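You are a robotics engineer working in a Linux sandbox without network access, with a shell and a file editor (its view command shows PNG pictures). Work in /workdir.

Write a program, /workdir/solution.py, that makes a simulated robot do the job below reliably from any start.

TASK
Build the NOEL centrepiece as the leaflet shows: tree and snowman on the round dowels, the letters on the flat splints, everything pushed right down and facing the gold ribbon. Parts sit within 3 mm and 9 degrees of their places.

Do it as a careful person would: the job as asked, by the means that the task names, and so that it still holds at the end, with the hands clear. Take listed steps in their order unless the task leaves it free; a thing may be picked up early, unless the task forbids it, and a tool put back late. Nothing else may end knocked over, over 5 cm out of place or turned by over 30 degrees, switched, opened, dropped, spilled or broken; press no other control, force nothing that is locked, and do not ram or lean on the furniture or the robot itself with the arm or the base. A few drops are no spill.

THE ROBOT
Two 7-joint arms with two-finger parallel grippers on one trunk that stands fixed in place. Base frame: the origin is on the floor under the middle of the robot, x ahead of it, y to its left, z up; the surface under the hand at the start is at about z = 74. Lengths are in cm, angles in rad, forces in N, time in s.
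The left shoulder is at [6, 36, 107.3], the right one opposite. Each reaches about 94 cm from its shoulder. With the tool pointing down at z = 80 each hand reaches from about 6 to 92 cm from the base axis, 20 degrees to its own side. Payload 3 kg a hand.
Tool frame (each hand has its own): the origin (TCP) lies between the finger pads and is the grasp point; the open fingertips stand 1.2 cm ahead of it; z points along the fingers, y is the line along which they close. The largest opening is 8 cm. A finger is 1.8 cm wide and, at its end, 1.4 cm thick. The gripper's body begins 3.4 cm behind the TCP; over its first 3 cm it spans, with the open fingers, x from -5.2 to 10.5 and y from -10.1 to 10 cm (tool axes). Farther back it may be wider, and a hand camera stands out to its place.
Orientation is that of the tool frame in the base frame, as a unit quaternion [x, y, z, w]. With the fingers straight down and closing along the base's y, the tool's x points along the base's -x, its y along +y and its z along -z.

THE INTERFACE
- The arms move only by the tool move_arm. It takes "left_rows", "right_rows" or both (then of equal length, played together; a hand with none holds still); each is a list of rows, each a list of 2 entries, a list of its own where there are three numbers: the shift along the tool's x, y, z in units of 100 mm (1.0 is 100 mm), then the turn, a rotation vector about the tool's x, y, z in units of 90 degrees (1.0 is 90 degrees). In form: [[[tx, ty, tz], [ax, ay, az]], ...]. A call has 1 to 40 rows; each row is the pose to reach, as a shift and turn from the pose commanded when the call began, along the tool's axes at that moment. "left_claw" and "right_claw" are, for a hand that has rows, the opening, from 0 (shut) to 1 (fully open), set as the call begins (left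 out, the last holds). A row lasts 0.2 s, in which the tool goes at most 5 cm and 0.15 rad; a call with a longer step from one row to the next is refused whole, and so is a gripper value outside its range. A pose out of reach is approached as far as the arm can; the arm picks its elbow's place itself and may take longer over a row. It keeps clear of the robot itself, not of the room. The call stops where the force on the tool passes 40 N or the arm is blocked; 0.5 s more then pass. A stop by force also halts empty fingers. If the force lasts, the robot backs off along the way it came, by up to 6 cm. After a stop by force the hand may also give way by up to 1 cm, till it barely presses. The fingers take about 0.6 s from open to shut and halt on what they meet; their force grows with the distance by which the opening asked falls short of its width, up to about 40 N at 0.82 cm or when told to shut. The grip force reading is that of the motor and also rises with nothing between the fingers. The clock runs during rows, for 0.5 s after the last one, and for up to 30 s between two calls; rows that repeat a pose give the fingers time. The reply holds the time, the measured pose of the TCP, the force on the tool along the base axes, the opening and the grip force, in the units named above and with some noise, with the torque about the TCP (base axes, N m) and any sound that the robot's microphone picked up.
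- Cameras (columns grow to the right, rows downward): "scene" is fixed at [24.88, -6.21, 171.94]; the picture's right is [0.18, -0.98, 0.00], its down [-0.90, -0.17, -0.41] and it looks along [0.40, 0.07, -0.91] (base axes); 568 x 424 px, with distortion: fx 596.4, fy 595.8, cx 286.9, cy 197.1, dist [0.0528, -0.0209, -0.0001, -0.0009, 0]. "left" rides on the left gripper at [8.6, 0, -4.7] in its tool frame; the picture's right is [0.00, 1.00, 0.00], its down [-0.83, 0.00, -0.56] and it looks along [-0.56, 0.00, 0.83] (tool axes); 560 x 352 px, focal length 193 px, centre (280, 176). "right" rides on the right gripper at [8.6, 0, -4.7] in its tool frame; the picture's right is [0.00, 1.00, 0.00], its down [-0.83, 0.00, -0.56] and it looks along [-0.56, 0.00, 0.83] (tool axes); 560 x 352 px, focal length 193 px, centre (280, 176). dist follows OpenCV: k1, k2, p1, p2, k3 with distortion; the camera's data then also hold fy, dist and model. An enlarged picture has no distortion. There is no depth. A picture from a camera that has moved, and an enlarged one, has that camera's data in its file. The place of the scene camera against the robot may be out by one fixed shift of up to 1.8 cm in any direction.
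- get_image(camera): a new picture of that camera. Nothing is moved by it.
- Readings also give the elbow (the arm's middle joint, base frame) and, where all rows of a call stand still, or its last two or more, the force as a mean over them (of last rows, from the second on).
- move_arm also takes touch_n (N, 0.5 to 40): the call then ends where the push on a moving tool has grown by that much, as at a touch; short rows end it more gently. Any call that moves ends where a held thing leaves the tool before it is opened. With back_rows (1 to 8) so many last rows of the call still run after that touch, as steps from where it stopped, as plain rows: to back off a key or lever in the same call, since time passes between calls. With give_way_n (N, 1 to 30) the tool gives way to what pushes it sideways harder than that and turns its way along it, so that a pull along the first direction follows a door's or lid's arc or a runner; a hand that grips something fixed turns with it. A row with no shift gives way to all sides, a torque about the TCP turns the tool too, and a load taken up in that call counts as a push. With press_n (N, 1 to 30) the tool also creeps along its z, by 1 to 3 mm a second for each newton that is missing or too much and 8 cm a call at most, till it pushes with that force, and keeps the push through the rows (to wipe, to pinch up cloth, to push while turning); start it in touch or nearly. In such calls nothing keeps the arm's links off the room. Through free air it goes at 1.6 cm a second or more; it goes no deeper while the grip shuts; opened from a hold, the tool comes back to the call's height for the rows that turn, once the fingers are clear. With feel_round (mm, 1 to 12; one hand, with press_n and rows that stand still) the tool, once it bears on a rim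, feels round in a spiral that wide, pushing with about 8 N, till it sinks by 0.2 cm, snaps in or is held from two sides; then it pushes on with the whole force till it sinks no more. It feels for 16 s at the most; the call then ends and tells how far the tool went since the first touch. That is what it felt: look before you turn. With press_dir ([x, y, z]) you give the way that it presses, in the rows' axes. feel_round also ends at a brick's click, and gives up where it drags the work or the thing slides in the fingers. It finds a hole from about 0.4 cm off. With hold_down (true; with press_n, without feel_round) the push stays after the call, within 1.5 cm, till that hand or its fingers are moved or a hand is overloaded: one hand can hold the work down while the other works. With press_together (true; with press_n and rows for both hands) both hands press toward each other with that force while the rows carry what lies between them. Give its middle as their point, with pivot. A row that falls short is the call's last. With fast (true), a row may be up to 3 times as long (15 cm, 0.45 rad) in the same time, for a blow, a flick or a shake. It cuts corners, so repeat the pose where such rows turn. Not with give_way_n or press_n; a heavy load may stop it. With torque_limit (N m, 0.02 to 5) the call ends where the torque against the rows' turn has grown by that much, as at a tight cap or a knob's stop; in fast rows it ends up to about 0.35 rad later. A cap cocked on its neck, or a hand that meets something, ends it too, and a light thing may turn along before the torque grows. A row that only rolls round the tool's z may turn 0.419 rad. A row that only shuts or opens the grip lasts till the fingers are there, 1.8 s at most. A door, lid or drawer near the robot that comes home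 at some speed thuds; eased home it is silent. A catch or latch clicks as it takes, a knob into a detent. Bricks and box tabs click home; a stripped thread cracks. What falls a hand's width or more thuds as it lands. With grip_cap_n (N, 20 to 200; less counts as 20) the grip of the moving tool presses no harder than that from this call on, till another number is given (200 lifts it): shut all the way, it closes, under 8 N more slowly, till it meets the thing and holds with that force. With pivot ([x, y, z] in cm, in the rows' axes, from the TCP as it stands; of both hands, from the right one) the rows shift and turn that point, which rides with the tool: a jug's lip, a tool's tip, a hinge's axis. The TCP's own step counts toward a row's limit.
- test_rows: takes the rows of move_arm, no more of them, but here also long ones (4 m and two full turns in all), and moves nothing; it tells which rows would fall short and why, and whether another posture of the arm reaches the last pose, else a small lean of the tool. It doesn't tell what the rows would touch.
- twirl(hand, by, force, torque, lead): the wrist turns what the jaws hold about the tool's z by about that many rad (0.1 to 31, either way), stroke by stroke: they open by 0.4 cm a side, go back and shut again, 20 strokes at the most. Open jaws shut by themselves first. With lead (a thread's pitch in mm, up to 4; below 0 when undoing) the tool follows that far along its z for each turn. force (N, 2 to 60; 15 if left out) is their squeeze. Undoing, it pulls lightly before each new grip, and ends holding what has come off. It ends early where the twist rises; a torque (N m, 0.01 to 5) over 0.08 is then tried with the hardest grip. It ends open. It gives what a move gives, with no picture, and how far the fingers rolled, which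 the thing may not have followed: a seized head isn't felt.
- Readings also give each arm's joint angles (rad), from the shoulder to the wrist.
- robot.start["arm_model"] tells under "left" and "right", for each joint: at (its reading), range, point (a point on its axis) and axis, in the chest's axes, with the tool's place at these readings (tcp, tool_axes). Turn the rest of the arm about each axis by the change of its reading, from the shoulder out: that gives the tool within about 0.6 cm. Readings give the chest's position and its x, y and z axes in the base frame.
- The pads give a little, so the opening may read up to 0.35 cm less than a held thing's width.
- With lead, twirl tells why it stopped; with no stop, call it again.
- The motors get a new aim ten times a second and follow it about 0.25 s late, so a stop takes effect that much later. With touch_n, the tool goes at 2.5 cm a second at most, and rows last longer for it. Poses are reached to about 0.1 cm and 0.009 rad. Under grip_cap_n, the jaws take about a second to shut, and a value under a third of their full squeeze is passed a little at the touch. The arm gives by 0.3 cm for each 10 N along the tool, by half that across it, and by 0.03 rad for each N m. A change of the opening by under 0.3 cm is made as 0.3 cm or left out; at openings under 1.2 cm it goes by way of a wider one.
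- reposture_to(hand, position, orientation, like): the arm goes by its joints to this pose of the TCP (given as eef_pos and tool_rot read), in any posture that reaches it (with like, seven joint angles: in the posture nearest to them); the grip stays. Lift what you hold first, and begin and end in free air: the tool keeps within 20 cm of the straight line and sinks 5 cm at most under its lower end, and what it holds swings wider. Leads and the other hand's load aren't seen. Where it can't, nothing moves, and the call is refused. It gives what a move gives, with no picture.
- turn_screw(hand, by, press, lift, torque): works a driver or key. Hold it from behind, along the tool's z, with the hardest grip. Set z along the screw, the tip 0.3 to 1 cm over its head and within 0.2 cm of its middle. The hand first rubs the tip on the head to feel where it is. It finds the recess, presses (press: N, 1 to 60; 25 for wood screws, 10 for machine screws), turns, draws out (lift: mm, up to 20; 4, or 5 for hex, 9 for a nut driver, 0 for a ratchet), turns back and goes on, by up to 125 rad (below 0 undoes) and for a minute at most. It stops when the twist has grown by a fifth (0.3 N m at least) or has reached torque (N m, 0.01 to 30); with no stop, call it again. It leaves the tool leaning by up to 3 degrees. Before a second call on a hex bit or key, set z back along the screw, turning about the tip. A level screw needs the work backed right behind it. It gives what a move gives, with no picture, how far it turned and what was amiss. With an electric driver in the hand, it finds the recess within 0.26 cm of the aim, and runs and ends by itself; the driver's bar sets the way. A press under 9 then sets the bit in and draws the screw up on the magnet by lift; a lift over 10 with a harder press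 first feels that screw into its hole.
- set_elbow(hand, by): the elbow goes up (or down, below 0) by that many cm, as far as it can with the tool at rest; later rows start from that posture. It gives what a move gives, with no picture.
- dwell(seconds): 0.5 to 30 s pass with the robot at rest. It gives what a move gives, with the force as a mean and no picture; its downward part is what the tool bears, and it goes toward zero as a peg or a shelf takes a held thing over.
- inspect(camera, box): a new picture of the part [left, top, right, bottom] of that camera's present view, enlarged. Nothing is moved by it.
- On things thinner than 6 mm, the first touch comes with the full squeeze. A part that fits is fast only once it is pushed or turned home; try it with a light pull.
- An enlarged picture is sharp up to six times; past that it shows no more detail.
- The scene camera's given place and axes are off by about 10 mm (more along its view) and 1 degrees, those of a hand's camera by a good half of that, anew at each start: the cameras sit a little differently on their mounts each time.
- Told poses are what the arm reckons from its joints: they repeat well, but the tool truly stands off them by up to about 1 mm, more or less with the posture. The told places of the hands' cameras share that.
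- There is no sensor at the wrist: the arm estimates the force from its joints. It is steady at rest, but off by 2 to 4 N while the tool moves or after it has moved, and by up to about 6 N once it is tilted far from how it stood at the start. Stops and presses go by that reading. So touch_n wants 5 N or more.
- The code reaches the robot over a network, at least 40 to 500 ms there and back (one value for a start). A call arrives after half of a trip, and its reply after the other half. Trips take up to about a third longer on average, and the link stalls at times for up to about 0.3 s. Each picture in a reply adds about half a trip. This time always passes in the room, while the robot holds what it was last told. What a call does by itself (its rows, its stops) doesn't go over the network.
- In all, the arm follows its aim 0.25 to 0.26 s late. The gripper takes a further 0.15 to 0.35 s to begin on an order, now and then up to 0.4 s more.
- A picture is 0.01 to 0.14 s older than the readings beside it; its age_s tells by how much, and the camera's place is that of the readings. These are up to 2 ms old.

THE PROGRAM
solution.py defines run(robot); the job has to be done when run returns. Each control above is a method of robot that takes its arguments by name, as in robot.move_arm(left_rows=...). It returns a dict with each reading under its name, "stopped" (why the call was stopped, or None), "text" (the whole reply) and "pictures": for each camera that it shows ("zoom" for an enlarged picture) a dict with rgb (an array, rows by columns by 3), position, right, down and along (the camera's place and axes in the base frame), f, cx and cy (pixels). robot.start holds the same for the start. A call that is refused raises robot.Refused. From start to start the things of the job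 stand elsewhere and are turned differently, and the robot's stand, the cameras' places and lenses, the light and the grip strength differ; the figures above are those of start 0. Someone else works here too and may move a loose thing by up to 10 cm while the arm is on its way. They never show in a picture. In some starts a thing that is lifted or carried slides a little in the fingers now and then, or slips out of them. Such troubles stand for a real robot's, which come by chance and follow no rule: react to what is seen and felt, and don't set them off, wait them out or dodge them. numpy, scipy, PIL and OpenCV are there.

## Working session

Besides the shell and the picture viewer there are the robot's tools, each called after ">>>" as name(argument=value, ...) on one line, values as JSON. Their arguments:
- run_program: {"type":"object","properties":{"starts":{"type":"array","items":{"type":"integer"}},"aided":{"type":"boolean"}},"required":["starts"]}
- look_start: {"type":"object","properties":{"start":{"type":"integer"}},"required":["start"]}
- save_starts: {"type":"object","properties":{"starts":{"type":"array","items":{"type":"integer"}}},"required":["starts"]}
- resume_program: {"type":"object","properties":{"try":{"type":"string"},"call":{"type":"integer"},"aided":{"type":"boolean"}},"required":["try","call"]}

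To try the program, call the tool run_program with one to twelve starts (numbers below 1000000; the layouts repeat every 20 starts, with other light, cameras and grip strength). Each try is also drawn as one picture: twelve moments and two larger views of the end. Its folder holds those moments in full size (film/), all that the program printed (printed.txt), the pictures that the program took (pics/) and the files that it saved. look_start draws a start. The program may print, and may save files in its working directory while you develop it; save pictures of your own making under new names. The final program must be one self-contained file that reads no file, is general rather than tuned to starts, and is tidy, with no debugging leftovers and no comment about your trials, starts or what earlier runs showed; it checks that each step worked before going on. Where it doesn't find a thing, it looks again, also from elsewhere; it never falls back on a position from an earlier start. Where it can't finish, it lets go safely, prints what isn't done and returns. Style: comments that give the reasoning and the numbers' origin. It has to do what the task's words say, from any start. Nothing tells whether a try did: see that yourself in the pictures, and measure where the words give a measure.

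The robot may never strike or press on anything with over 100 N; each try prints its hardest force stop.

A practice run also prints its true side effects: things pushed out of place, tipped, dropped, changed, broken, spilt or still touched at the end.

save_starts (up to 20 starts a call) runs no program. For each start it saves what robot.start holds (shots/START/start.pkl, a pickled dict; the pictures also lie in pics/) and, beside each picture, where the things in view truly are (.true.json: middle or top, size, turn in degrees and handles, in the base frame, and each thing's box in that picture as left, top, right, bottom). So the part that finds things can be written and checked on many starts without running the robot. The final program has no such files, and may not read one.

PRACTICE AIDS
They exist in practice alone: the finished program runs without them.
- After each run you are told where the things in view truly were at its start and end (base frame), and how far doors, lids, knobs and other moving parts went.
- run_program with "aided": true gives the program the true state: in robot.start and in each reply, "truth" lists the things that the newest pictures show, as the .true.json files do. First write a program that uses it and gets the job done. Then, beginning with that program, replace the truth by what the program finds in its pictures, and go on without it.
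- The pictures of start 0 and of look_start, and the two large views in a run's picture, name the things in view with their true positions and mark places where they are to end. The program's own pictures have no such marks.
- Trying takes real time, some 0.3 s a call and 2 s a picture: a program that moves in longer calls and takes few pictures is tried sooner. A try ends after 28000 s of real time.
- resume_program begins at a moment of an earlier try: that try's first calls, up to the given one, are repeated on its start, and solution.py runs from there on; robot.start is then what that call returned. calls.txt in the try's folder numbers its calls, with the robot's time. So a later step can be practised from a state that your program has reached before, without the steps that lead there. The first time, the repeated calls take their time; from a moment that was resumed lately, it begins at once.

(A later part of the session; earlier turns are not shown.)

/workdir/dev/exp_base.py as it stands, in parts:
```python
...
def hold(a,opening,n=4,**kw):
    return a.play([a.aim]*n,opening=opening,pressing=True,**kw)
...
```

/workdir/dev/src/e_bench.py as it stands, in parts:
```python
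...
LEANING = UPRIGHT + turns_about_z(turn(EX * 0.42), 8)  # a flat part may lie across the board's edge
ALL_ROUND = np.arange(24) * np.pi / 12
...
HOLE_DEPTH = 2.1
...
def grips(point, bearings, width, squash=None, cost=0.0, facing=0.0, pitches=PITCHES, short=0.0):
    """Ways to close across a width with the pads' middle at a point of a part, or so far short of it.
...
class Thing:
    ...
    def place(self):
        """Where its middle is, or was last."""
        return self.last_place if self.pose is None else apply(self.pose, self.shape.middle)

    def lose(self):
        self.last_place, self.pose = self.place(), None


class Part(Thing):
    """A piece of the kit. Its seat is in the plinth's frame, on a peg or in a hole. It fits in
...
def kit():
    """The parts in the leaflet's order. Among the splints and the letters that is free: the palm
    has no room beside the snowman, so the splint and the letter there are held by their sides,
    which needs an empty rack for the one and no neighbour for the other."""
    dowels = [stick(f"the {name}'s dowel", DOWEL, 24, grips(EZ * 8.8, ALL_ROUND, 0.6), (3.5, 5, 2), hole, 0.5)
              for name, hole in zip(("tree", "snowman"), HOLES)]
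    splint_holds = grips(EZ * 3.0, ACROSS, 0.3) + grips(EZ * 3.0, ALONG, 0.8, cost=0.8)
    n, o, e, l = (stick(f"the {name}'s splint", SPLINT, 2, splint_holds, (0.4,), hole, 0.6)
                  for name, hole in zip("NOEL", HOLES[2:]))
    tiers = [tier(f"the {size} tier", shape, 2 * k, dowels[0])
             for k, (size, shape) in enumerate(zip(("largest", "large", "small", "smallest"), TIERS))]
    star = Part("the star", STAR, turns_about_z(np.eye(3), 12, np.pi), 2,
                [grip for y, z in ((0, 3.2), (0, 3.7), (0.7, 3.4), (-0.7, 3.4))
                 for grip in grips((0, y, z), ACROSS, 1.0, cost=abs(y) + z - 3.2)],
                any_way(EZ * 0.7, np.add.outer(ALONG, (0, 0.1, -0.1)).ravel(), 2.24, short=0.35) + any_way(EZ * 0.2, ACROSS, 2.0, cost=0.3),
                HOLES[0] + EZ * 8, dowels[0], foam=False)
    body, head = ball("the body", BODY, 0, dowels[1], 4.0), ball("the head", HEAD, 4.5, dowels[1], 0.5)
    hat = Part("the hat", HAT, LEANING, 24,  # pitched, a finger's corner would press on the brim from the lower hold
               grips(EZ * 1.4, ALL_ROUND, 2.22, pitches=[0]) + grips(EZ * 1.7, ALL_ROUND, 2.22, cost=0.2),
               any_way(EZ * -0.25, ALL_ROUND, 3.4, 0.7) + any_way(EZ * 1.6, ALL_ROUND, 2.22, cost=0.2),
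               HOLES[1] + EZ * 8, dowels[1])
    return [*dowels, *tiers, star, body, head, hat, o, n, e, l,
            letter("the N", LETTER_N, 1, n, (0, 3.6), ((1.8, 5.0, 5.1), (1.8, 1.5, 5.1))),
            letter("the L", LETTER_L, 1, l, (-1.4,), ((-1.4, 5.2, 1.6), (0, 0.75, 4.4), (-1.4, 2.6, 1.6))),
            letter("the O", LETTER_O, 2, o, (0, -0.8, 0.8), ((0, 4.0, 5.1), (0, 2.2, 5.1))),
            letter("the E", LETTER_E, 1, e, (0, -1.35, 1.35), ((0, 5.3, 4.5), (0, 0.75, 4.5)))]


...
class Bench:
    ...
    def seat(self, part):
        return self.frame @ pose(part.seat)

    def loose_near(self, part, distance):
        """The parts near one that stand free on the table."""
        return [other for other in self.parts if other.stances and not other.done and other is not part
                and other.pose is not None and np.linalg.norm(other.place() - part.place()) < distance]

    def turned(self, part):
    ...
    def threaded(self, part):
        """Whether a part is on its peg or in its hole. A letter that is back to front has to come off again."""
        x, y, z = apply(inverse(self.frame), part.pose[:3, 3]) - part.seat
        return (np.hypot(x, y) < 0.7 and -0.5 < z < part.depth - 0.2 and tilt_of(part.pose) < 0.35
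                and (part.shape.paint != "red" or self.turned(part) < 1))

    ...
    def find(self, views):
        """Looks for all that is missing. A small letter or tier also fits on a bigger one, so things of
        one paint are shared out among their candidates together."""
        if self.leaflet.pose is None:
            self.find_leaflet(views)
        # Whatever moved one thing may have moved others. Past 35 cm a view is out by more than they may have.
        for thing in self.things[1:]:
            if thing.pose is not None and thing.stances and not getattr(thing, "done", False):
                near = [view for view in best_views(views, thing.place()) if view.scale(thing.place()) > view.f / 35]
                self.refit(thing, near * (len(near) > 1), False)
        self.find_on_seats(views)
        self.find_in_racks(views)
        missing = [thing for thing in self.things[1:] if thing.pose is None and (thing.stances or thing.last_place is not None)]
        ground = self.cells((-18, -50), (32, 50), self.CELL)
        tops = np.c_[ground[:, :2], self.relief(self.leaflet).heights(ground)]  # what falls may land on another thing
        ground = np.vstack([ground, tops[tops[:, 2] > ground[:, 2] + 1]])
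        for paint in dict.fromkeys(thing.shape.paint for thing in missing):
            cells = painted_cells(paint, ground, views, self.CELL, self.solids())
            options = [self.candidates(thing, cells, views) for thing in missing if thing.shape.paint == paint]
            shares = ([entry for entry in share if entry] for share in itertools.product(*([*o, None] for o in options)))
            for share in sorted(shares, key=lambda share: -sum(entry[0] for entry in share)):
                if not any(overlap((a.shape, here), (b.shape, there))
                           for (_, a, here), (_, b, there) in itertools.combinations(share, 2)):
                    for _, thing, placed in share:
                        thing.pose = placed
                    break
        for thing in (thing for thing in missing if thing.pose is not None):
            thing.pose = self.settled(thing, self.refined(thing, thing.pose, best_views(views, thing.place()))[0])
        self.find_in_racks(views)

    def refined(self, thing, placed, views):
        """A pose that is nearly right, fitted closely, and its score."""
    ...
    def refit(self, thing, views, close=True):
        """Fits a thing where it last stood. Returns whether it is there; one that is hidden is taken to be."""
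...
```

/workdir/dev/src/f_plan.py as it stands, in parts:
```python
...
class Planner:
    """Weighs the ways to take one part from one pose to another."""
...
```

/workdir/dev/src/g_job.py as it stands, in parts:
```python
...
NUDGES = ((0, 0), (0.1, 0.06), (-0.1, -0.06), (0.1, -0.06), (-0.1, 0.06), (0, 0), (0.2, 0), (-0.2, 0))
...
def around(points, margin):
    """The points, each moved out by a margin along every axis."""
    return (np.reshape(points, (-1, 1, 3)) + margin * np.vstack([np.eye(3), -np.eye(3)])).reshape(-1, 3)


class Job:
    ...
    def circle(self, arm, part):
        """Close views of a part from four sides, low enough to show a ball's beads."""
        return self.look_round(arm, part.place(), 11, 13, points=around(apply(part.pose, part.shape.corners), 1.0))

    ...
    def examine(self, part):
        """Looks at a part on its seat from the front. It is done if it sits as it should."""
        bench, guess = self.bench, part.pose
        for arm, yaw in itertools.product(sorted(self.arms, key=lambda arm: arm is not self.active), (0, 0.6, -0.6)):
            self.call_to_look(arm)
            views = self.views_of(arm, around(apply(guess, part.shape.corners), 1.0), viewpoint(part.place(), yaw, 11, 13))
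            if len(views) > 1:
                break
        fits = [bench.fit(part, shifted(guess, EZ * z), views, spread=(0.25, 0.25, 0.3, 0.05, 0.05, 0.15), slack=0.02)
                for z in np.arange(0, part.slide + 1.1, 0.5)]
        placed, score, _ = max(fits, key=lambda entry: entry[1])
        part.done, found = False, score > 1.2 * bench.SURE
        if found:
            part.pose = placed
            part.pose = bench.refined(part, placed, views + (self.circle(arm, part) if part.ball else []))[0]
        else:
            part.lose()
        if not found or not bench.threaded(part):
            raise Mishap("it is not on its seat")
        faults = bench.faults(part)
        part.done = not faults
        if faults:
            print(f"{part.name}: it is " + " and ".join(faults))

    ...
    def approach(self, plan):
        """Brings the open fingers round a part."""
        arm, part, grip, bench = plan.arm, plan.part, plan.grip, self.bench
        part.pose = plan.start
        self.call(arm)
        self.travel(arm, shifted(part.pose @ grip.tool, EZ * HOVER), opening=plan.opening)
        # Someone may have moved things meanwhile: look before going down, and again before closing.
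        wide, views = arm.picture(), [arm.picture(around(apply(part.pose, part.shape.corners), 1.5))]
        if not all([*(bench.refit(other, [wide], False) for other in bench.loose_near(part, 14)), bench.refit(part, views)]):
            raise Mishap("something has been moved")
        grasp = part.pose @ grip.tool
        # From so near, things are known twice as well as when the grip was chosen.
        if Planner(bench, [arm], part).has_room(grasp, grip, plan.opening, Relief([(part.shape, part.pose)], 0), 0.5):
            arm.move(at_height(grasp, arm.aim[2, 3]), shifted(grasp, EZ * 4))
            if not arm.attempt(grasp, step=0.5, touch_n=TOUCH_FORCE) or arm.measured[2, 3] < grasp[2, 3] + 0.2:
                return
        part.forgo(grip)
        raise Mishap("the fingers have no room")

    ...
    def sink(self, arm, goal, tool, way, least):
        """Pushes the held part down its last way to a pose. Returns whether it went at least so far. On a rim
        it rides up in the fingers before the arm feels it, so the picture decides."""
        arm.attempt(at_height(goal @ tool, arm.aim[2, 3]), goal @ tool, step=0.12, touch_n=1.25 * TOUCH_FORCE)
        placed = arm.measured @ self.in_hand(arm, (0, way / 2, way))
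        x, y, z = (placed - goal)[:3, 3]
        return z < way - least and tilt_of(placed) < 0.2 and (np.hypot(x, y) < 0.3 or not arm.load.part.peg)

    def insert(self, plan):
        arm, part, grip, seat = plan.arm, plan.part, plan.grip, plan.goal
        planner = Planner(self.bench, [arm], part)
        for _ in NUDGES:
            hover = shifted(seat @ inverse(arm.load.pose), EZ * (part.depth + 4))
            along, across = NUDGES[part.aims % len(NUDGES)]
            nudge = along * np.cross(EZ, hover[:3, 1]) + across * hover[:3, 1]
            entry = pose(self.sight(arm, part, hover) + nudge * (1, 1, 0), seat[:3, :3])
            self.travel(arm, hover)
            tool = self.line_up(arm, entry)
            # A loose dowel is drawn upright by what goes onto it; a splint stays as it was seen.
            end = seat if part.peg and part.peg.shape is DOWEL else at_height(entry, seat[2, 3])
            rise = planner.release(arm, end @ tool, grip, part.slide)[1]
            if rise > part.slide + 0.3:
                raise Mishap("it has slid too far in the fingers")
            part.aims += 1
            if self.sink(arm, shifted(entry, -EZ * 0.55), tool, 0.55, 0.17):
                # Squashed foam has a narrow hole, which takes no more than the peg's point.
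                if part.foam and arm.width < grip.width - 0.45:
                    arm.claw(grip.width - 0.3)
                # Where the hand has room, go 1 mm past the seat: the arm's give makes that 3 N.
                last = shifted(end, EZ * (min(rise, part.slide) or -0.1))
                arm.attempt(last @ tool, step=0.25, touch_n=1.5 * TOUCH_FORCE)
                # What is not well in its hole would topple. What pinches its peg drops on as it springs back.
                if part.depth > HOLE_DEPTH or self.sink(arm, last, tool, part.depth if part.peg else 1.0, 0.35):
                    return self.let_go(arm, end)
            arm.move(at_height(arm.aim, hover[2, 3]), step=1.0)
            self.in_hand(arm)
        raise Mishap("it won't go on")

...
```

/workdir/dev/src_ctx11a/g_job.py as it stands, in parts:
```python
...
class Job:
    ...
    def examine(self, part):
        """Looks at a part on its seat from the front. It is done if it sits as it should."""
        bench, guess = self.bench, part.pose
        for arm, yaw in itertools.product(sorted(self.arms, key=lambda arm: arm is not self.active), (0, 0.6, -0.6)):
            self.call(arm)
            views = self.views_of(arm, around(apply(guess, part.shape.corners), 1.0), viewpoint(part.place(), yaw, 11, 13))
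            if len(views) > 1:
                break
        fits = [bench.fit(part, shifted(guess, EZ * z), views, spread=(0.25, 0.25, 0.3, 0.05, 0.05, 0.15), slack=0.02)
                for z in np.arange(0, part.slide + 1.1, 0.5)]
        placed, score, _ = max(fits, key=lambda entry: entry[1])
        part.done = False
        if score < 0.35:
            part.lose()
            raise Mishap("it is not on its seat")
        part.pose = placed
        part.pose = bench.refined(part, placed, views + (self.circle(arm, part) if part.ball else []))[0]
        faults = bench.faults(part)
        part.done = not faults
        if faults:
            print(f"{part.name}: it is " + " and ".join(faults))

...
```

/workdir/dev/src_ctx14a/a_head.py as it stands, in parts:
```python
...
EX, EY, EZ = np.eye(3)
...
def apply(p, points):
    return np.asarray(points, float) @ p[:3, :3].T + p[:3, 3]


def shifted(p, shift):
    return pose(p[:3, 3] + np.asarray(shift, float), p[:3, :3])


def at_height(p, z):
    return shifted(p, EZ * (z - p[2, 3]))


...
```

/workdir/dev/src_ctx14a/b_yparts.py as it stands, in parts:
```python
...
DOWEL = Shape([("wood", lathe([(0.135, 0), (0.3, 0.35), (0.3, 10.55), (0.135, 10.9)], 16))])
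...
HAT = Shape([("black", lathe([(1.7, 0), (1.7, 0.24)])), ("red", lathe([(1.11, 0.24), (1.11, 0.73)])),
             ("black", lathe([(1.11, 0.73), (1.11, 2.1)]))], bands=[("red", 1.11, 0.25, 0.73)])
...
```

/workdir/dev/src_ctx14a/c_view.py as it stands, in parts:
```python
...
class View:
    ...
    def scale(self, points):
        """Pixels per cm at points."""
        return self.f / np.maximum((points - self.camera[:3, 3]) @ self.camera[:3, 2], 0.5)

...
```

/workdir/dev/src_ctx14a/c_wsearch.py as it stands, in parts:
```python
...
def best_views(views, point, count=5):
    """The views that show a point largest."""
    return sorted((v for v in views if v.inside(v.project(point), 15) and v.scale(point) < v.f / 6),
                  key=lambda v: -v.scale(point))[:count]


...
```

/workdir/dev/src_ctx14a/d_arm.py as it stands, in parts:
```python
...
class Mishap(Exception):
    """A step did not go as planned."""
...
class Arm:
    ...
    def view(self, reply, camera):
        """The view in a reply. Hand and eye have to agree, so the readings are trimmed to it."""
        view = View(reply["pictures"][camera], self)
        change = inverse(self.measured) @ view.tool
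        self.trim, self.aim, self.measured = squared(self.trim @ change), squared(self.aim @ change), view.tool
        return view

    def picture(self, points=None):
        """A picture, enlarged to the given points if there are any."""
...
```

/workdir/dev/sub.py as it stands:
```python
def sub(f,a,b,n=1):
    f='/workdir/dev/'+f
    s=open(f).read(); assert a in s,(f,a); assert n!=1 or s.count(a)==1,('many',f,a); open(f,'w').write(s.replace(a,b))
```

```bash
cd /workdir/dev; cat > e.py <<'E'
from sub import sub
sub('src/e_bench.py','''    hat = Part("the hat", HAT, LEANING, 24,  # pitched, a finger's corner would press on the brim from the lower hold
               grips(EZ * 1.4, ALL_ROUND, 2.22, pitches=[0]) + grips(EZ * 1.7, ALL_ROUND, 2.22, cost=0.2),
''','''    # The full squeeze would shrink the hat's hole to under 1 mm round the dowel's point; 3 N hold it well.
    # Pitched, a finger's corner would press on the brim from the lower hold.
    hat = Part("the hat", HAT, LEANING, 24,
               grips(EZ * 1.4, ALL_ROUND, 2.22, 0.35, pitches=[0]) + grips(EZ * 1.7, ALL_ROUND, 2.22, 0.35, 0.2),
''')
sub('src/g_job.py','''            if self.sink(arm, shifted(entry, -EZ * 0.55), tool, 0.55, 0.17):
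                # Squashed foam has a narrow hole, which takes no more than the peg's point.
                if part.foam and arm.width < grip.width - 0.45:
''','''            if self.sink(arm, shifted(entry, -EZ * 0.55), tool, 0.55, 0.2):
                # Squashed foam has a narrow hole, and would jam on the peg and ride up in a light grip.
                if grip.shut and arm.width < grip.width - 0.45:
''')
sub('src/g_job.py','''            end = seat if part.peg and part.peg.shape is DOWEL else at_height(entry, seat[2, 3])
''','''            end = seat if on_dowel else at_height(entry, seat[2, 3])
''')
sub('src/g_job.py','''        planner = Planner(self.bench, [arm], part)
        for _ in NUDGES:
''','''        planner, on_dowel = Planner(self.bench, [arm], part), part.peg and part.peg.shape is DOWEL
        for _ in NUDGES:
''')
sub('src/g_job.py','''                # What is not well in its hole would topple. What pinches its peg drops on as it springs back.
                if part.depth > HOLE_DEPTH or self.sink(''','''                # What is not well in its hole would topple. What pinches its peg drops on as it springs back,
                # and must not be lifted off a dowel: that would come along.
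                if on_dowel or self.sink(''')
sub('src/g_job.py','''        wide, views = arm.picture(), [arm.picture(around(apply(part.pose, part.shape.corners), 1.5))]
        if not all([*(bench.refit(other, [wide], False) for other in bench.loose_near(part, 14)), bench.refit(part, views)]):
            raise Mishap("something has been moved")
''','''        wide, views = arm.picture(), [arm.picture(around(apply(part.pose, part.shape.corners), 1.5))]
        there = [bench.refit(other, [wide], False) for other in bench.loose_near(part, 14)]
        if not all([*there, bench.threaded(part) or bench.refit(part, views)]):
            raise Mishap("something has been moved")
''')
sub('src/e_bench.py','''    def loose_near(self, part, distance):
        """The parts near one that stand free on the table."""
        return [other for other in self.parts if other.stances and not other.done and other is not part
                and other.pose is not None and np.linalg.norm(other.place() - part.place()) < distance]
''','''    def loose(self, thing):
        """Whether a thing is known to stand free on the table."""
        return thing.stances and thing.pose is not None and not (thing in self.parts and self.threaded(thing))

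    def loose_near(self, part, distance):
        return [other for other in self.parts
                if other is not part and self.loose(other) and np.linalg.norm(other.place() - part.place()) < distance]
''')
sub('src/e_bench.py','''        for thing in self.things[1:]:
            if thing.pose is not None and thing.stances and not getattr(thing, "done", False):
                near = [view for view in best_views(views, thing.place()) if view.scale(thing.place()) > view.f / 35]
                self.refit(thing, near * (len(near) > 1), False)
''','''        for thing in filter(self.loose, self.things[1:]):
            near = [view for view in best_views(views, thing.place()) if view.scale(thing.place()) > view.f / 35]
            self.refit(thing, near * (len(near) > 1), False)
''')
sub('src/g_job.py','''        part.done, found = False, score > 1.2 * bench.SURE
        if found:
            part.pose = placed
            part.pose = bench.refined(part, placed, views + (self.circle(arm, part) if part.ball else []))[0]
        else:
            part.lose()
        if not found or not bench.threaded(part):
''','''        part.done = False
        placed, closer = bench.refined(part, placed, views + (self.circle(arm, part) if part.ball else []))
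        if max(score, closer) > 1.2 * bench.SURE:
            part.pose = placed
        else:
            part.lose()
        if part.pose is None or not bench.threaded(part):
''')
E
python3 e.py; cat src/c_wsearch.py | sed -n 85,123p; sed -n 120,192p src/c_view.py
```

```text
            kept.append(placed)
            if len(kept) == count:
                break
    return kept


def best_turn(shape, placed, views, others, threaded):
    """A ball's outline says nothing of its turn, and most letters look the same upside down. Of the turns
    that keep the outline, this is the one that puts bores, slots, beads and nose on spots of their paints."""
    if shape.paint == "white":
        # Steps of 0.09 rad: upside down, the body has its buttons less than 0.2 rad from where they belong.
        pivot, spins = shape.pieces[0].middle, np.array(turns_about_z(turn(EZ * yaw_of(placed)), 72))
        choices = np.vstack([turn(swing(EZ, up)) @ spins for up in ([EZ] if threaded else spiral(1600))])
    else:
        pivot = shape.middle
        choices = placed[:3, :3] @ [flip for flip in map(turn, (0 * EX, *np.pi * np.eye(3)))
                                    if shape.distance((shape.corners - pivot) @ flip + pivot).max() < 0.1]
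    spots = [(paint, middle, normal, 0.35) for paint, middle, normal, _ in shape.marks]
    spots += [("orange", shape.pieces[1].middle, -EX, -0.2)] if shape is HEAD else []
    centre, ups = apply(placed, pivot), choices[:, 2, 2]
    score = 0.15 * len(views) * ((np.abs(ups) if shape is BODY else ups) > 0.995)  # most often it stands
    for view in views:
        scale, eye = view.scale(centre), view.camera[:3, 3]
        front = centre + shape.radius * unit(eye - centre)
        if any(other.hides(apply(inverse(where), eye), apply(inverse(where), front[None]))[0] for other, where in others):
            continue
        view = view.cut(view.project(centre[None]), 6 * scale)[0]
        fine, coarse = view.colours(0.05 * scale), view.colours(0.4 * scale)
        contrast = np.clip(np.linalg.norm(fine - coarse, axis=2) / (coarse.max(2) + 0.1) / 0.3 - 0.2, 0, 1)
        contrast *= fine.min(2) < coarse.min(2)
        free = np.ones(contrast.shape, np.uint8)  # a finger's edge would pass for a dark spot
        for finger, where in in_the_way(view, shape):
            cv2.fillConvexPoly(free, cv2.convexHull(np.int32(view.project(apply(where, finger.corners)))), 0)
        free = cv2.distanceTransform(free, cv2.DIST_L2, 3) > 0.5 * scale
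        for paint, middle, normal, facing in spots:
            shown = cv2.GaussianBlur(likeness(fine, list(PAINTS).index(paint)) * contrast, (0, 0), 0.15 * scale)
            pixels = view.nearest(centre + choices @ (middle - pivot))
            score = score + (choices @ normal @ unit(eye - centre) > facing) * free[pixels] * (2 * shown[pixels] - 0.15)
    return pose(centre, choices[score.argmax()]) @ pose(-pivot)
    aside = (normals[:, ::-1] * (1, -1))[:, None] * 1.5 * step
    part, corner = view.cut(pixels, (count + 9) * step)
    strips = sample(part.colours(0.8 * step), np.stack([lines - aside, lines, lines + aside]) - corner)
    colours = strips.mean(0)
    fits = likeness(colours, paints[:, None])
    slope = np.linalg.norm(colours[:, 4:-2] - colours[:, 2:-4], axis=2)
    before, peak, after = slope[:, :-2], slope[:, 1:-1], slope[:, 2:]
    inner, outer = np.maximum(fits[:, :-8], fits[:, 2:-6]), fits[:, 8:]
    grain = 1.3 * np.percentile(np.linalg.norm(strips[0] - strips[2], axis=2), 25)  # along an edge, little else changes
    contrast = np.maximum(peak - grain, 0) / (colours[:, 4:-4].max(2) + 0.15)
    sure = np.clip((contrast - 0.005) / 0.035, 0, 1) * inner * ((peak >= before) & (peak > after))
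    sure *= np.where(crease[:, None], outer, 1)
    places = np.arange(-count, count + 1)
    merit = sure * np.minimum(contrast, 0.3) ** 0.5 * np.where(crease[:, None], 1, 1 - 0.6 * outer)
    best = np.argmax(merit * np.exp(-(places / count) ** 2), 1)
    before, peak, after, sure = (a[np.arange(len(best)), best] for a in (before, peak, after, sure))
    fraction = np.clip(0.5 * (after - before) / np.maximum(2 * peak - before - after, 1e-6), -0.5, 0.5)
    return (places[best] + fraction) * step, sure


def squashed(view, factor):
    """Foam in the grip shows scaled along the closing line: that map of space."""
    return view.tool @ np.diag([1, factor, 1, 1]) @ inverse(view.tool)


def fit(shape, guess, views, others=(), reaches=(0.4, 0.25, 0.12, 0.08), spread=(1, 1, 1, 0.5, 0.5, 0.5),
        axes=np.eye(3), pivot=None, squash=(1, 1e-4), slack=0.06):
    """Moves a shape from a guessed pose until its edges lie on those in the views, searching
    within each of the reaches (cm) in turn. The guess is trusted to the spread: shifts of the pivot
    along, and turns about, the axes. Squash is the guess and spread of a held part's scaling.
    Each view may be out of place by the slack, as the arm's error changes with its posture.
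    Returns the pose, the share of the edges that were found (0 to 1), and their length in cm."""
    pivot = shape.middle if pivot is None else pivot
    spread = np.r_[spread, squash[1], [slack] * 3 * len(views)]
    basis = linalg.block_diag(axes, axes, np.eye(len(spread) - 6)) * spread
    total, placed = np.zeros(len(spread)), guess  # the total is in spreads
    for reach in (*reaches, None):
        rows, misses, weights, found, seen = [], [], [], 0, 0
        centre, changes = apply(placed, pivot), basis @ total
        for view, column in zip(views, itertools.count(7, 3)):
            warp = pose(changes[column:column + 3]) @ squashed(view, squash[0] + changes[6])
            index, crease, points, pixels, normals = outline(shape, warp @ placed, view, [*others, *in_the_way(view, shape)])
            if len(index) < 4:
                continue
            scale = view.scale(points)
            offsets, sure = find_edges(view, pixels, normals, shape.paints[index], crease,
                                       (reach or 0.08) * np.median(scale))
            # The direction in space in which a sample has to move to cross its edge fastest.
            across = np.c_[normals, -np.sum(normals * (pixels - view.middle), 1) / view.f] @ view.camera[:3, :3].T
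            pulled, closing, plain = across @ warp[:3, :3], view.tool[:3, 1], apply(placed, shape.points[index])
            rows.append(np.zeros((len(index), len(spread))))
            rows[-1][:, :6] = np.c_[pulled, np.cross(plain - centre, pulled)]
            rows[-1][:, 6] = (across @ closing) * ((plain - view.tool[:3, 3]) @ closing)
            rows[-1][:, column:column + 3] = across
            misses.append(offsets / scale)
            lengths = shape.lengths[index] * np.where(crease, 0.5, 1)
            # An edge is good to 0.2 mm and half a pixel; each cm of it counts as one measurement.
            noise = np.hypot(0.02, 0.5 / scale)
            weights.append(np.c_[sure * lengths / noise ** 2, np.hypot(1.5 * noise, 0.3 * (reach or 0))])
            found += np.sum(sure * lengths * np.exp(-(misses[-1] / noise / 2.2) ** 2))
            seen += lengths.sum()
        if not rows:
            return guess, 0, 0
        if reach is None:
            return squared(placed), found / seen, seen
        rows, misses, (weights, widths) = np.vstack(rows) @ basis, np.concatenate(misses), np.vstack(weights).T
        step = np.zeros(len(spread))
        for widening in (3, 2, 1.3, 1, 1):
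            robust = weights / (1 + ((misses - rows @ step) / (widening * widths)) ** 2) ** 2
            step = np.linalg.solve(rows.T * robust @ rows + np.eye(len(step)), rows.T * robust @ misses - total)
        total += step
        change = basis @ step
        placed = pose(centre + change[:3], turn(change[3:6])) @ pose(-centre) @ placed
```

```bash
cd /workdir; ls dev dev/src; cat dev/build.sh; wc -l dev/src/*.py; cat dev/hook_log.py; ls dev/resume.txt
```

```text
dev:
base0.py
base1.py
build.sh
cal0.py
check.py
drop.txt
e.py
evaldrag.py
evalfind.py
evalfit.py
evalfix.py
evalmem.py
evalplan.py
evalpush.py
evalrefit.py
evalrelay.py
evalsearch.py
evalsq.py
evalstep.py
evaltwin.py
exp1.py
exp2.py
exp3.py
exp4.py
exp5.py
exp_base.py
hook_ball.py
hook_drop.py
hook_exp.py
hook_exp2.py
hook_flip.py
hook_foam.py
hook_hatgrip.py
hook_let.py
hook_log.py
hook_meet.py
hook_snow.py
hook_survey.py
hook_t.py
hook_tip.py
lg.sh
lib.py
log.txt
mont.py
resume.txt
shapefit.py
src
src_ctx10a
src_ctx11a
src_ctx12a
src_ctx13a
src_ctx14a
src_ctx4
src_ctx5
src_ctx6
src_ctx7a
src_ctx8a
src_ctx9a
stat_ball.py
stat_creep.py
stat_exam.py
stat_force.py
stat_grip.py
stat_hat.py
stat_ins.py
stat_jolt.py
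stat_jump.py
stat_let.py
stat_sink.py
stat_sink1.py
stat_stick.py
sub.py
t.py
t1.py
t2.py
t_strokes.py

dev/src:
a_head.py
b_shape.py
b_yparts.py
c_view.py
c_wsearch.py
c_xplinth.py
d_arm.py
d_hand.py
e_bench.py
f_plan.py
g_job.py
#!/bin/bash
# build.sh [hook.py ...]: concatenates the sources (and dev hooks) into solution.py
cd /workdir/dev
python3 - "$@" <<'PY'
import sys,glob
parts=[open(f).read().strip('\n') for f in sorted(glob.glob('src/*.py'))+sys.argv[1:]]
open('/workdir/solution.py','w').write('\n\n\n'.join(parts)+'\n')
PY
python3 -m py_compile /workdir/solution.py
    86 dev/src/a_head.py
   146 dev/src/b_shape.py
    70 dev/src/b_yparts.py
   192 dev/src/c_view.py
   123 dev/src/c_wsearch.py
   123 dev/src/c_xplinth.py
   215 dev/src/d_arm.py
    64 dev/src/d_hand.py
   375 dev/src/e_bench.py
   209 dev/src/f_plan.py
   693 dev/src/g_job.py
  2296 total
# ---- dev hook: logging
import pickle, time, os, traceback
np.set_printoptions(precision=2,suppress=True,linewidth=200)
LOG=open('log.txt','w'); ST=dict(t=0,calls=0,n=0,truth=[]); FITS=[]; RT={}
def log(*a): print('%4d %5.0f'%(ST['calls'],ST['t']),*a,file=LOG,flush=True)
class Spy:
    def __init__(s,r): s.r=r; s.start=r.start; s.Refused=r.Refused
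    def __getattr__(s,k):
        f=getattr(s.r,k)
        def g(**kw):
            ST['calls']+=1
            t0=time.time(); r=f(**kw); e=RT.setdefault(k,[0,0]); e[0]+=1; e[1]+=time.time()-t0
            ST['t']=r.get('time_s',ST['t'])
            if r.get('truth'): ST['truth']=r['truth']
            if k=='move_arm':
                n='left' if 'left_rows' in kw else 'right'
                tail=[l for l in r['text'].split('\n') if 'heard' in l or 'sound' in l]
                if r['stopped'] or tail: log('   STOP',(r['stopped'] or '').split(';')[0][11:],tail,r[n+'_eef_pos'],r[n+'_contact_force'])
            if k=='test_rows' and 'short' in r['text']: log('   test',r['text'][:5],r['text'].split('(',1)[-1][:110])
            return r
        return g
def draw(shape,placed,view,others=(),warp=np.eye(4)):
    img=np.ascontiguousarray(np.uint8(np.clip(view.rgb,0,255)))
    index,crease,points,pixels,normals=outline(shape,warp@placed,view,[*others,*in_the_way(view,shape)])
    if len(index)<2: return img
    off,sure=find_edges(view,pixels,normals,shape.paints[index],crease,0.08*np.median(view.scale(points)))
    for p,s in zip(pixels,sure):
        cv2.circle(img,tuple(int(round(x)) for x in p*16),24,(0,255,255) if s>0.5 else (255,0,255),-1,cv2.LINE_AA,4)
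    return img
_bfit=Bench.fit
def bfit(self,thing,guess,views,**o):
    r=_bfit(self,thing,guess,views,**o); del FITS[:-150]; FITS.append((thing,guess,views,o,r,self.solids(thing,self.leaflet)[1:])); return r
Bench.fit=bfit
def dump(tag,thing):
    F=[f for f in FITS if f[0] is thing]
    if not F: return ''
    thing,guess,views,o,(X,sc,seen),others=max(F,key=lambda f:f[4][1]); ST['n']+=1
    name='%03d_%s_%s'%(ST['n'],tag,thing.name[4:].replace("'s ",'_').replace(' ','_'))
    os.makedirs('ov',exist_ok=True)
    if views: cv2.imwrite('ov/'+name+'.jpg',np.hstack([draw(thing.shape,X,v,others,squashed(v,o.get('squash',(1,))[0])) for v in views[:2]])[...,::-1])
    pickle.dump(dict(guess=guess,X=X,o=o,thing=thing.name,others=[(t.name,t.pose) for t in JOB[0].bench.things if t.pose is not None and t is not thing],frame=JOB[0].bench.frame,
        views=[dict(tool=v.tool,camera=v.camera,f=v.f,middle=v.middle,jpg=cv2.imencode('.png',np.uint8(np.clip(v.rgb,0,255)))[1],opening=v.opening,gains=v.gains,load=v.load and (v.load.part.name,v.load.pose)) for v in views]),open('ov/'+name+'.pkl','wb'))
    d=apply(X,thing.shape.middle)-apply(guess,thing.shape.middle)
    return '[%d] sc %.2f seen %.0f d %s r %s n%d'%(ST['n'],sc,seen,d,np.degrees(rotvec_of(X@inverse(guess))).round(1),len(F))
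def wrapm(cls,name,after=None,before=None):
    f=getattr(cls,name)
    def g(self,*a,**k):
        if before: before(self,*a,**k)
        try: r=f(self,*a,**k)
        except Mishap as e:
            if after: after(self,'MISHAP',*a,**k)
            log('  MISHAP',name,e); raise
        if after: after(self,r,*a,**k)
        return r
    setattr(cls,name,g)
def pl(s,r,poses,**o):
    if r and 'short' in r: log('   play',r,'miss %.2f %.3f'%gap(poses[-1],s.measured),'trim',s.trim[:3,3])
wrapm(Arm,'play',pl)
def clear(*a,**k): FITS.clear()
def say(p):
    g=p.grip.tool; y,l=yaw_and_lean(p.goal@g); y0,l0=yaw_and_lean(p.start@g)
    return f"{p.part.name} {p.arm.name} cost {p.cost:.2f} w {p.grip.width:.1f} open {p.opening:.1f} at {(g[:3,3]+.3*g[:3,2]).round(1)} from {p.part.place().round(1)} yaw {np.degrees(y0):.0f} to {p.goal[:3,3].round(1)} yaw {np.degrees(y):.0f} lean {np.degrees(l[:2]).round()} rise {p.rise:.2f}"
def ih(s,r,arm,*a):
    if not isinstance(r,str): LAST['held']=r
    rel='' if isinstance(r,str) else 'rel %s %s'%(((r@arm.load.grip.tool)@pose(EZ*.3))[:3,3]-EZ*.3,np.degrees(rotvec_of(r@arm.load.grip.tool)).round(1))
    log('   hand w',arm.width,'N',arm.squeeze,rel,dump('hand',arm.load.part).split(' d ')[0],'n',len(FITS),'z %.2f'%arm.measured[2,3],'F',arm.force)
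wrapm(Job,'in_hand',ih,clear)
wrapm(Job,'sight',lambda s,r,arm,part,h: log('   sight',r if isinstance(r,str) else r-apply(s.bench.frame,part.seat+EZ*part.depth),dump('peg',part.peg) if part.peg else ''),clear)
wrapm(Job,'examine',lambda s,r,part: log('  examine',part.name,'' if part.pose is None else (apply(inverse(s.bench.frame),part.place())-part.seat-part.shape.middle,'yaw %.1f tilt %.1f'%(np.degrees(yaw_of(part.pose)),np.degrees(tilt_of(part.pose)))),dump('exam',part).split(' d ')[0]),clear)
wrapm(Job,'pick',None,lambda s,p: log('PICK',say(p),'q',p.arm.joints))
LAST={}
wrapm(Job,'sink',lambda s,r,arm,e,t,w,l: log('   sink',w,r,'' if isinstance(r,str) else 'foot %s'%((arm.measured@LAST['held']-e)[:3,3])))
wrapm(Job,'adjust',None,lambda s,p: log('ADJUST',say(p)))
wrapm(Job,'let_go',None,lambda s,arm,pl: log('   let go w',arm.width,arm.squeeze,'F',arm.force,'foot',(arm.measured@LAST.get('held',np.eye(4))-pl)[:3,3]))
wrapm(Arm,'close',lambda s,r,o,w: log('   close %.2f'%o,r,s.width,s.squeeze))
wrapm(Arm,'untwist',lambda s,r,g: log('   untwist',s.name,s.joints))
wrapm(Job,'next_step',lambda s,r,p: time.process_time()-LAST['c']>8 and log('   planned in %.0f'%(time.process_time()-LAST['c'])),lambda s,p: LAST.update(c=time.process_time()))
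wrapm(Job,'pick'); wrapm(Job,'insert'); wrapm(Job,'set_down')
wrapm(Job,'calibrate',lambda s,r,arm,p: log('calib',arm.name,r if r is None or isinstance(r,str) else r[:3,3]))
wrapm(Job,'put_away',None,lambda s,a: log('PUT AWAY'))
def rf(s,r,thing,views,close=True):
    if close or not r: log('   refit',thing.name,r,dump('refit',thing))
wrapm(Bench,'refit',rf,clear)
def fnd(s,r,views):
    log('find: missing',[t.name for t in s.things if t.pose is None],'found',[(t.name,t.place().round(1).tolist(),round(np.degrees(tilt_of(t.pose)))) for t in ST['miss'] if t.pose is not None] if len(ST['miss'])<6 else '','cpu %.0f'%(time.process_time()-ST['c']))
    if len(ST['miss'])<6 or any(t.pose is None for t in s.things):
        ST['n']+=1; os.makedirs('ov',exist_ok=True)
        pickle.dump(dict(missing=[t.name for t in ST['miss']],poses=[t.pose for t in s.things],done=[p.done for p in s.parts],frame=s.frame,views=[dict(tool=v.tool,camera=v.camera,f=v.f,middle=v.middle,jpg=cv2.imencode('.jpg',np.uint8(np.clip(v.rgb,0,255)),[1,97])[1],opening=v.opening,gains=v.gains,load=None) for v in views]),open('ov/%03d_find.pkl'%ST['n'],'wb'))
    FITS.clear()
def fnd0(s,views): ST['miss']=[t for t in s.things if t.pose is None]; ST['c']=time.process_time()
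wrapm(Bench,'find',fnd,fnd0)
def checkpoint(s,part):
    if part.steps>1: return
    pickle.dump(dict(frame=s.bench.frame,poses=[t.pose for t in s.bench.things],done=[p.done for p in s.bench.parts],arms=[(a.mount,a.gains,a.trim,a.aim) for a in s.arms],call=ST['calls']),open('state_%02d.pkl'%s.bench.parts.index(part),'wb'))
    log('== BUILD',s.bench.parts.index(part),part.name)
wrapm(Job,'step',None,checkpoint)
wrapm(Job,'study',lambda s,r,part: log('  study',part.name,'' if part.pose is None else (part.place().round(1),'up',part.pose[:3,2],'yaw %.0f'%np.degrees(yaw_of(part.pose))),dump('study',part)),clear)
def pres(s,r,g):
    if not isinstance(r,str): log('PRESENT',say(r[0]._replace(start=r[0].goal)),'giver z',g.measured[:3,2],'taker z',r[1][:3,2],'q',g.joints)
wrapm(Job,'present',pres); wrapm(Job,'hand_over'); wrapm(Job,'withdraw',None,lambda s,a: log('   withdraw',a.name,[(b.width,b.squeeze,b.force) for b in s.arms]))
wrapm(Job,'drag',lambda s,r,p: log('   dragged to',s.active.measured[:3,3],'F',s.active.force),lambda s,p: log('DRAG',p.name,p.place()))
JOB=[]
def run(robot):
    job=Job(Spy(robot)); JOB.append(job); t0=time.time()
    if robot.start['time_s']>1:
        words=open('/workdir/dev/resume.txt').read().split(); S=pickle.load(open(words[0],'rb'))
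        ST['calls']=S['call']
        def prepare():
            job.bench=Bench(S['frame'])
            for t,p in zip(job.bench.things,S['poses']): t.pose=p
            for t,d in zip(job.bench.parts,S['done']): t.done=d
            for a,v in zip(job.arms,S['arms']): a.mount,a.gains,a.trim,a.aim=v; a.read(robot.start)
            if words[1:]:
                p=job.bench.parts[int(words[1])]; p.pose=None; p.last_place=np.array(words[2:5],float); p.steps=1
                for a in job.arms: a.aim=a.measured
                globals().get('DROPPED',set()).add(int(words[1]))
        job.prepare=prepare
    job.work()
    import resource; log('END cpu %.0f real %.0f MB %d'%(time.process_time(),time.time()-t0,resource.getrusage(0).ru_maxrss//1024),{k:(v[0],round(v[1])) for k,v in RT.items()})
dev/resume.txt
```

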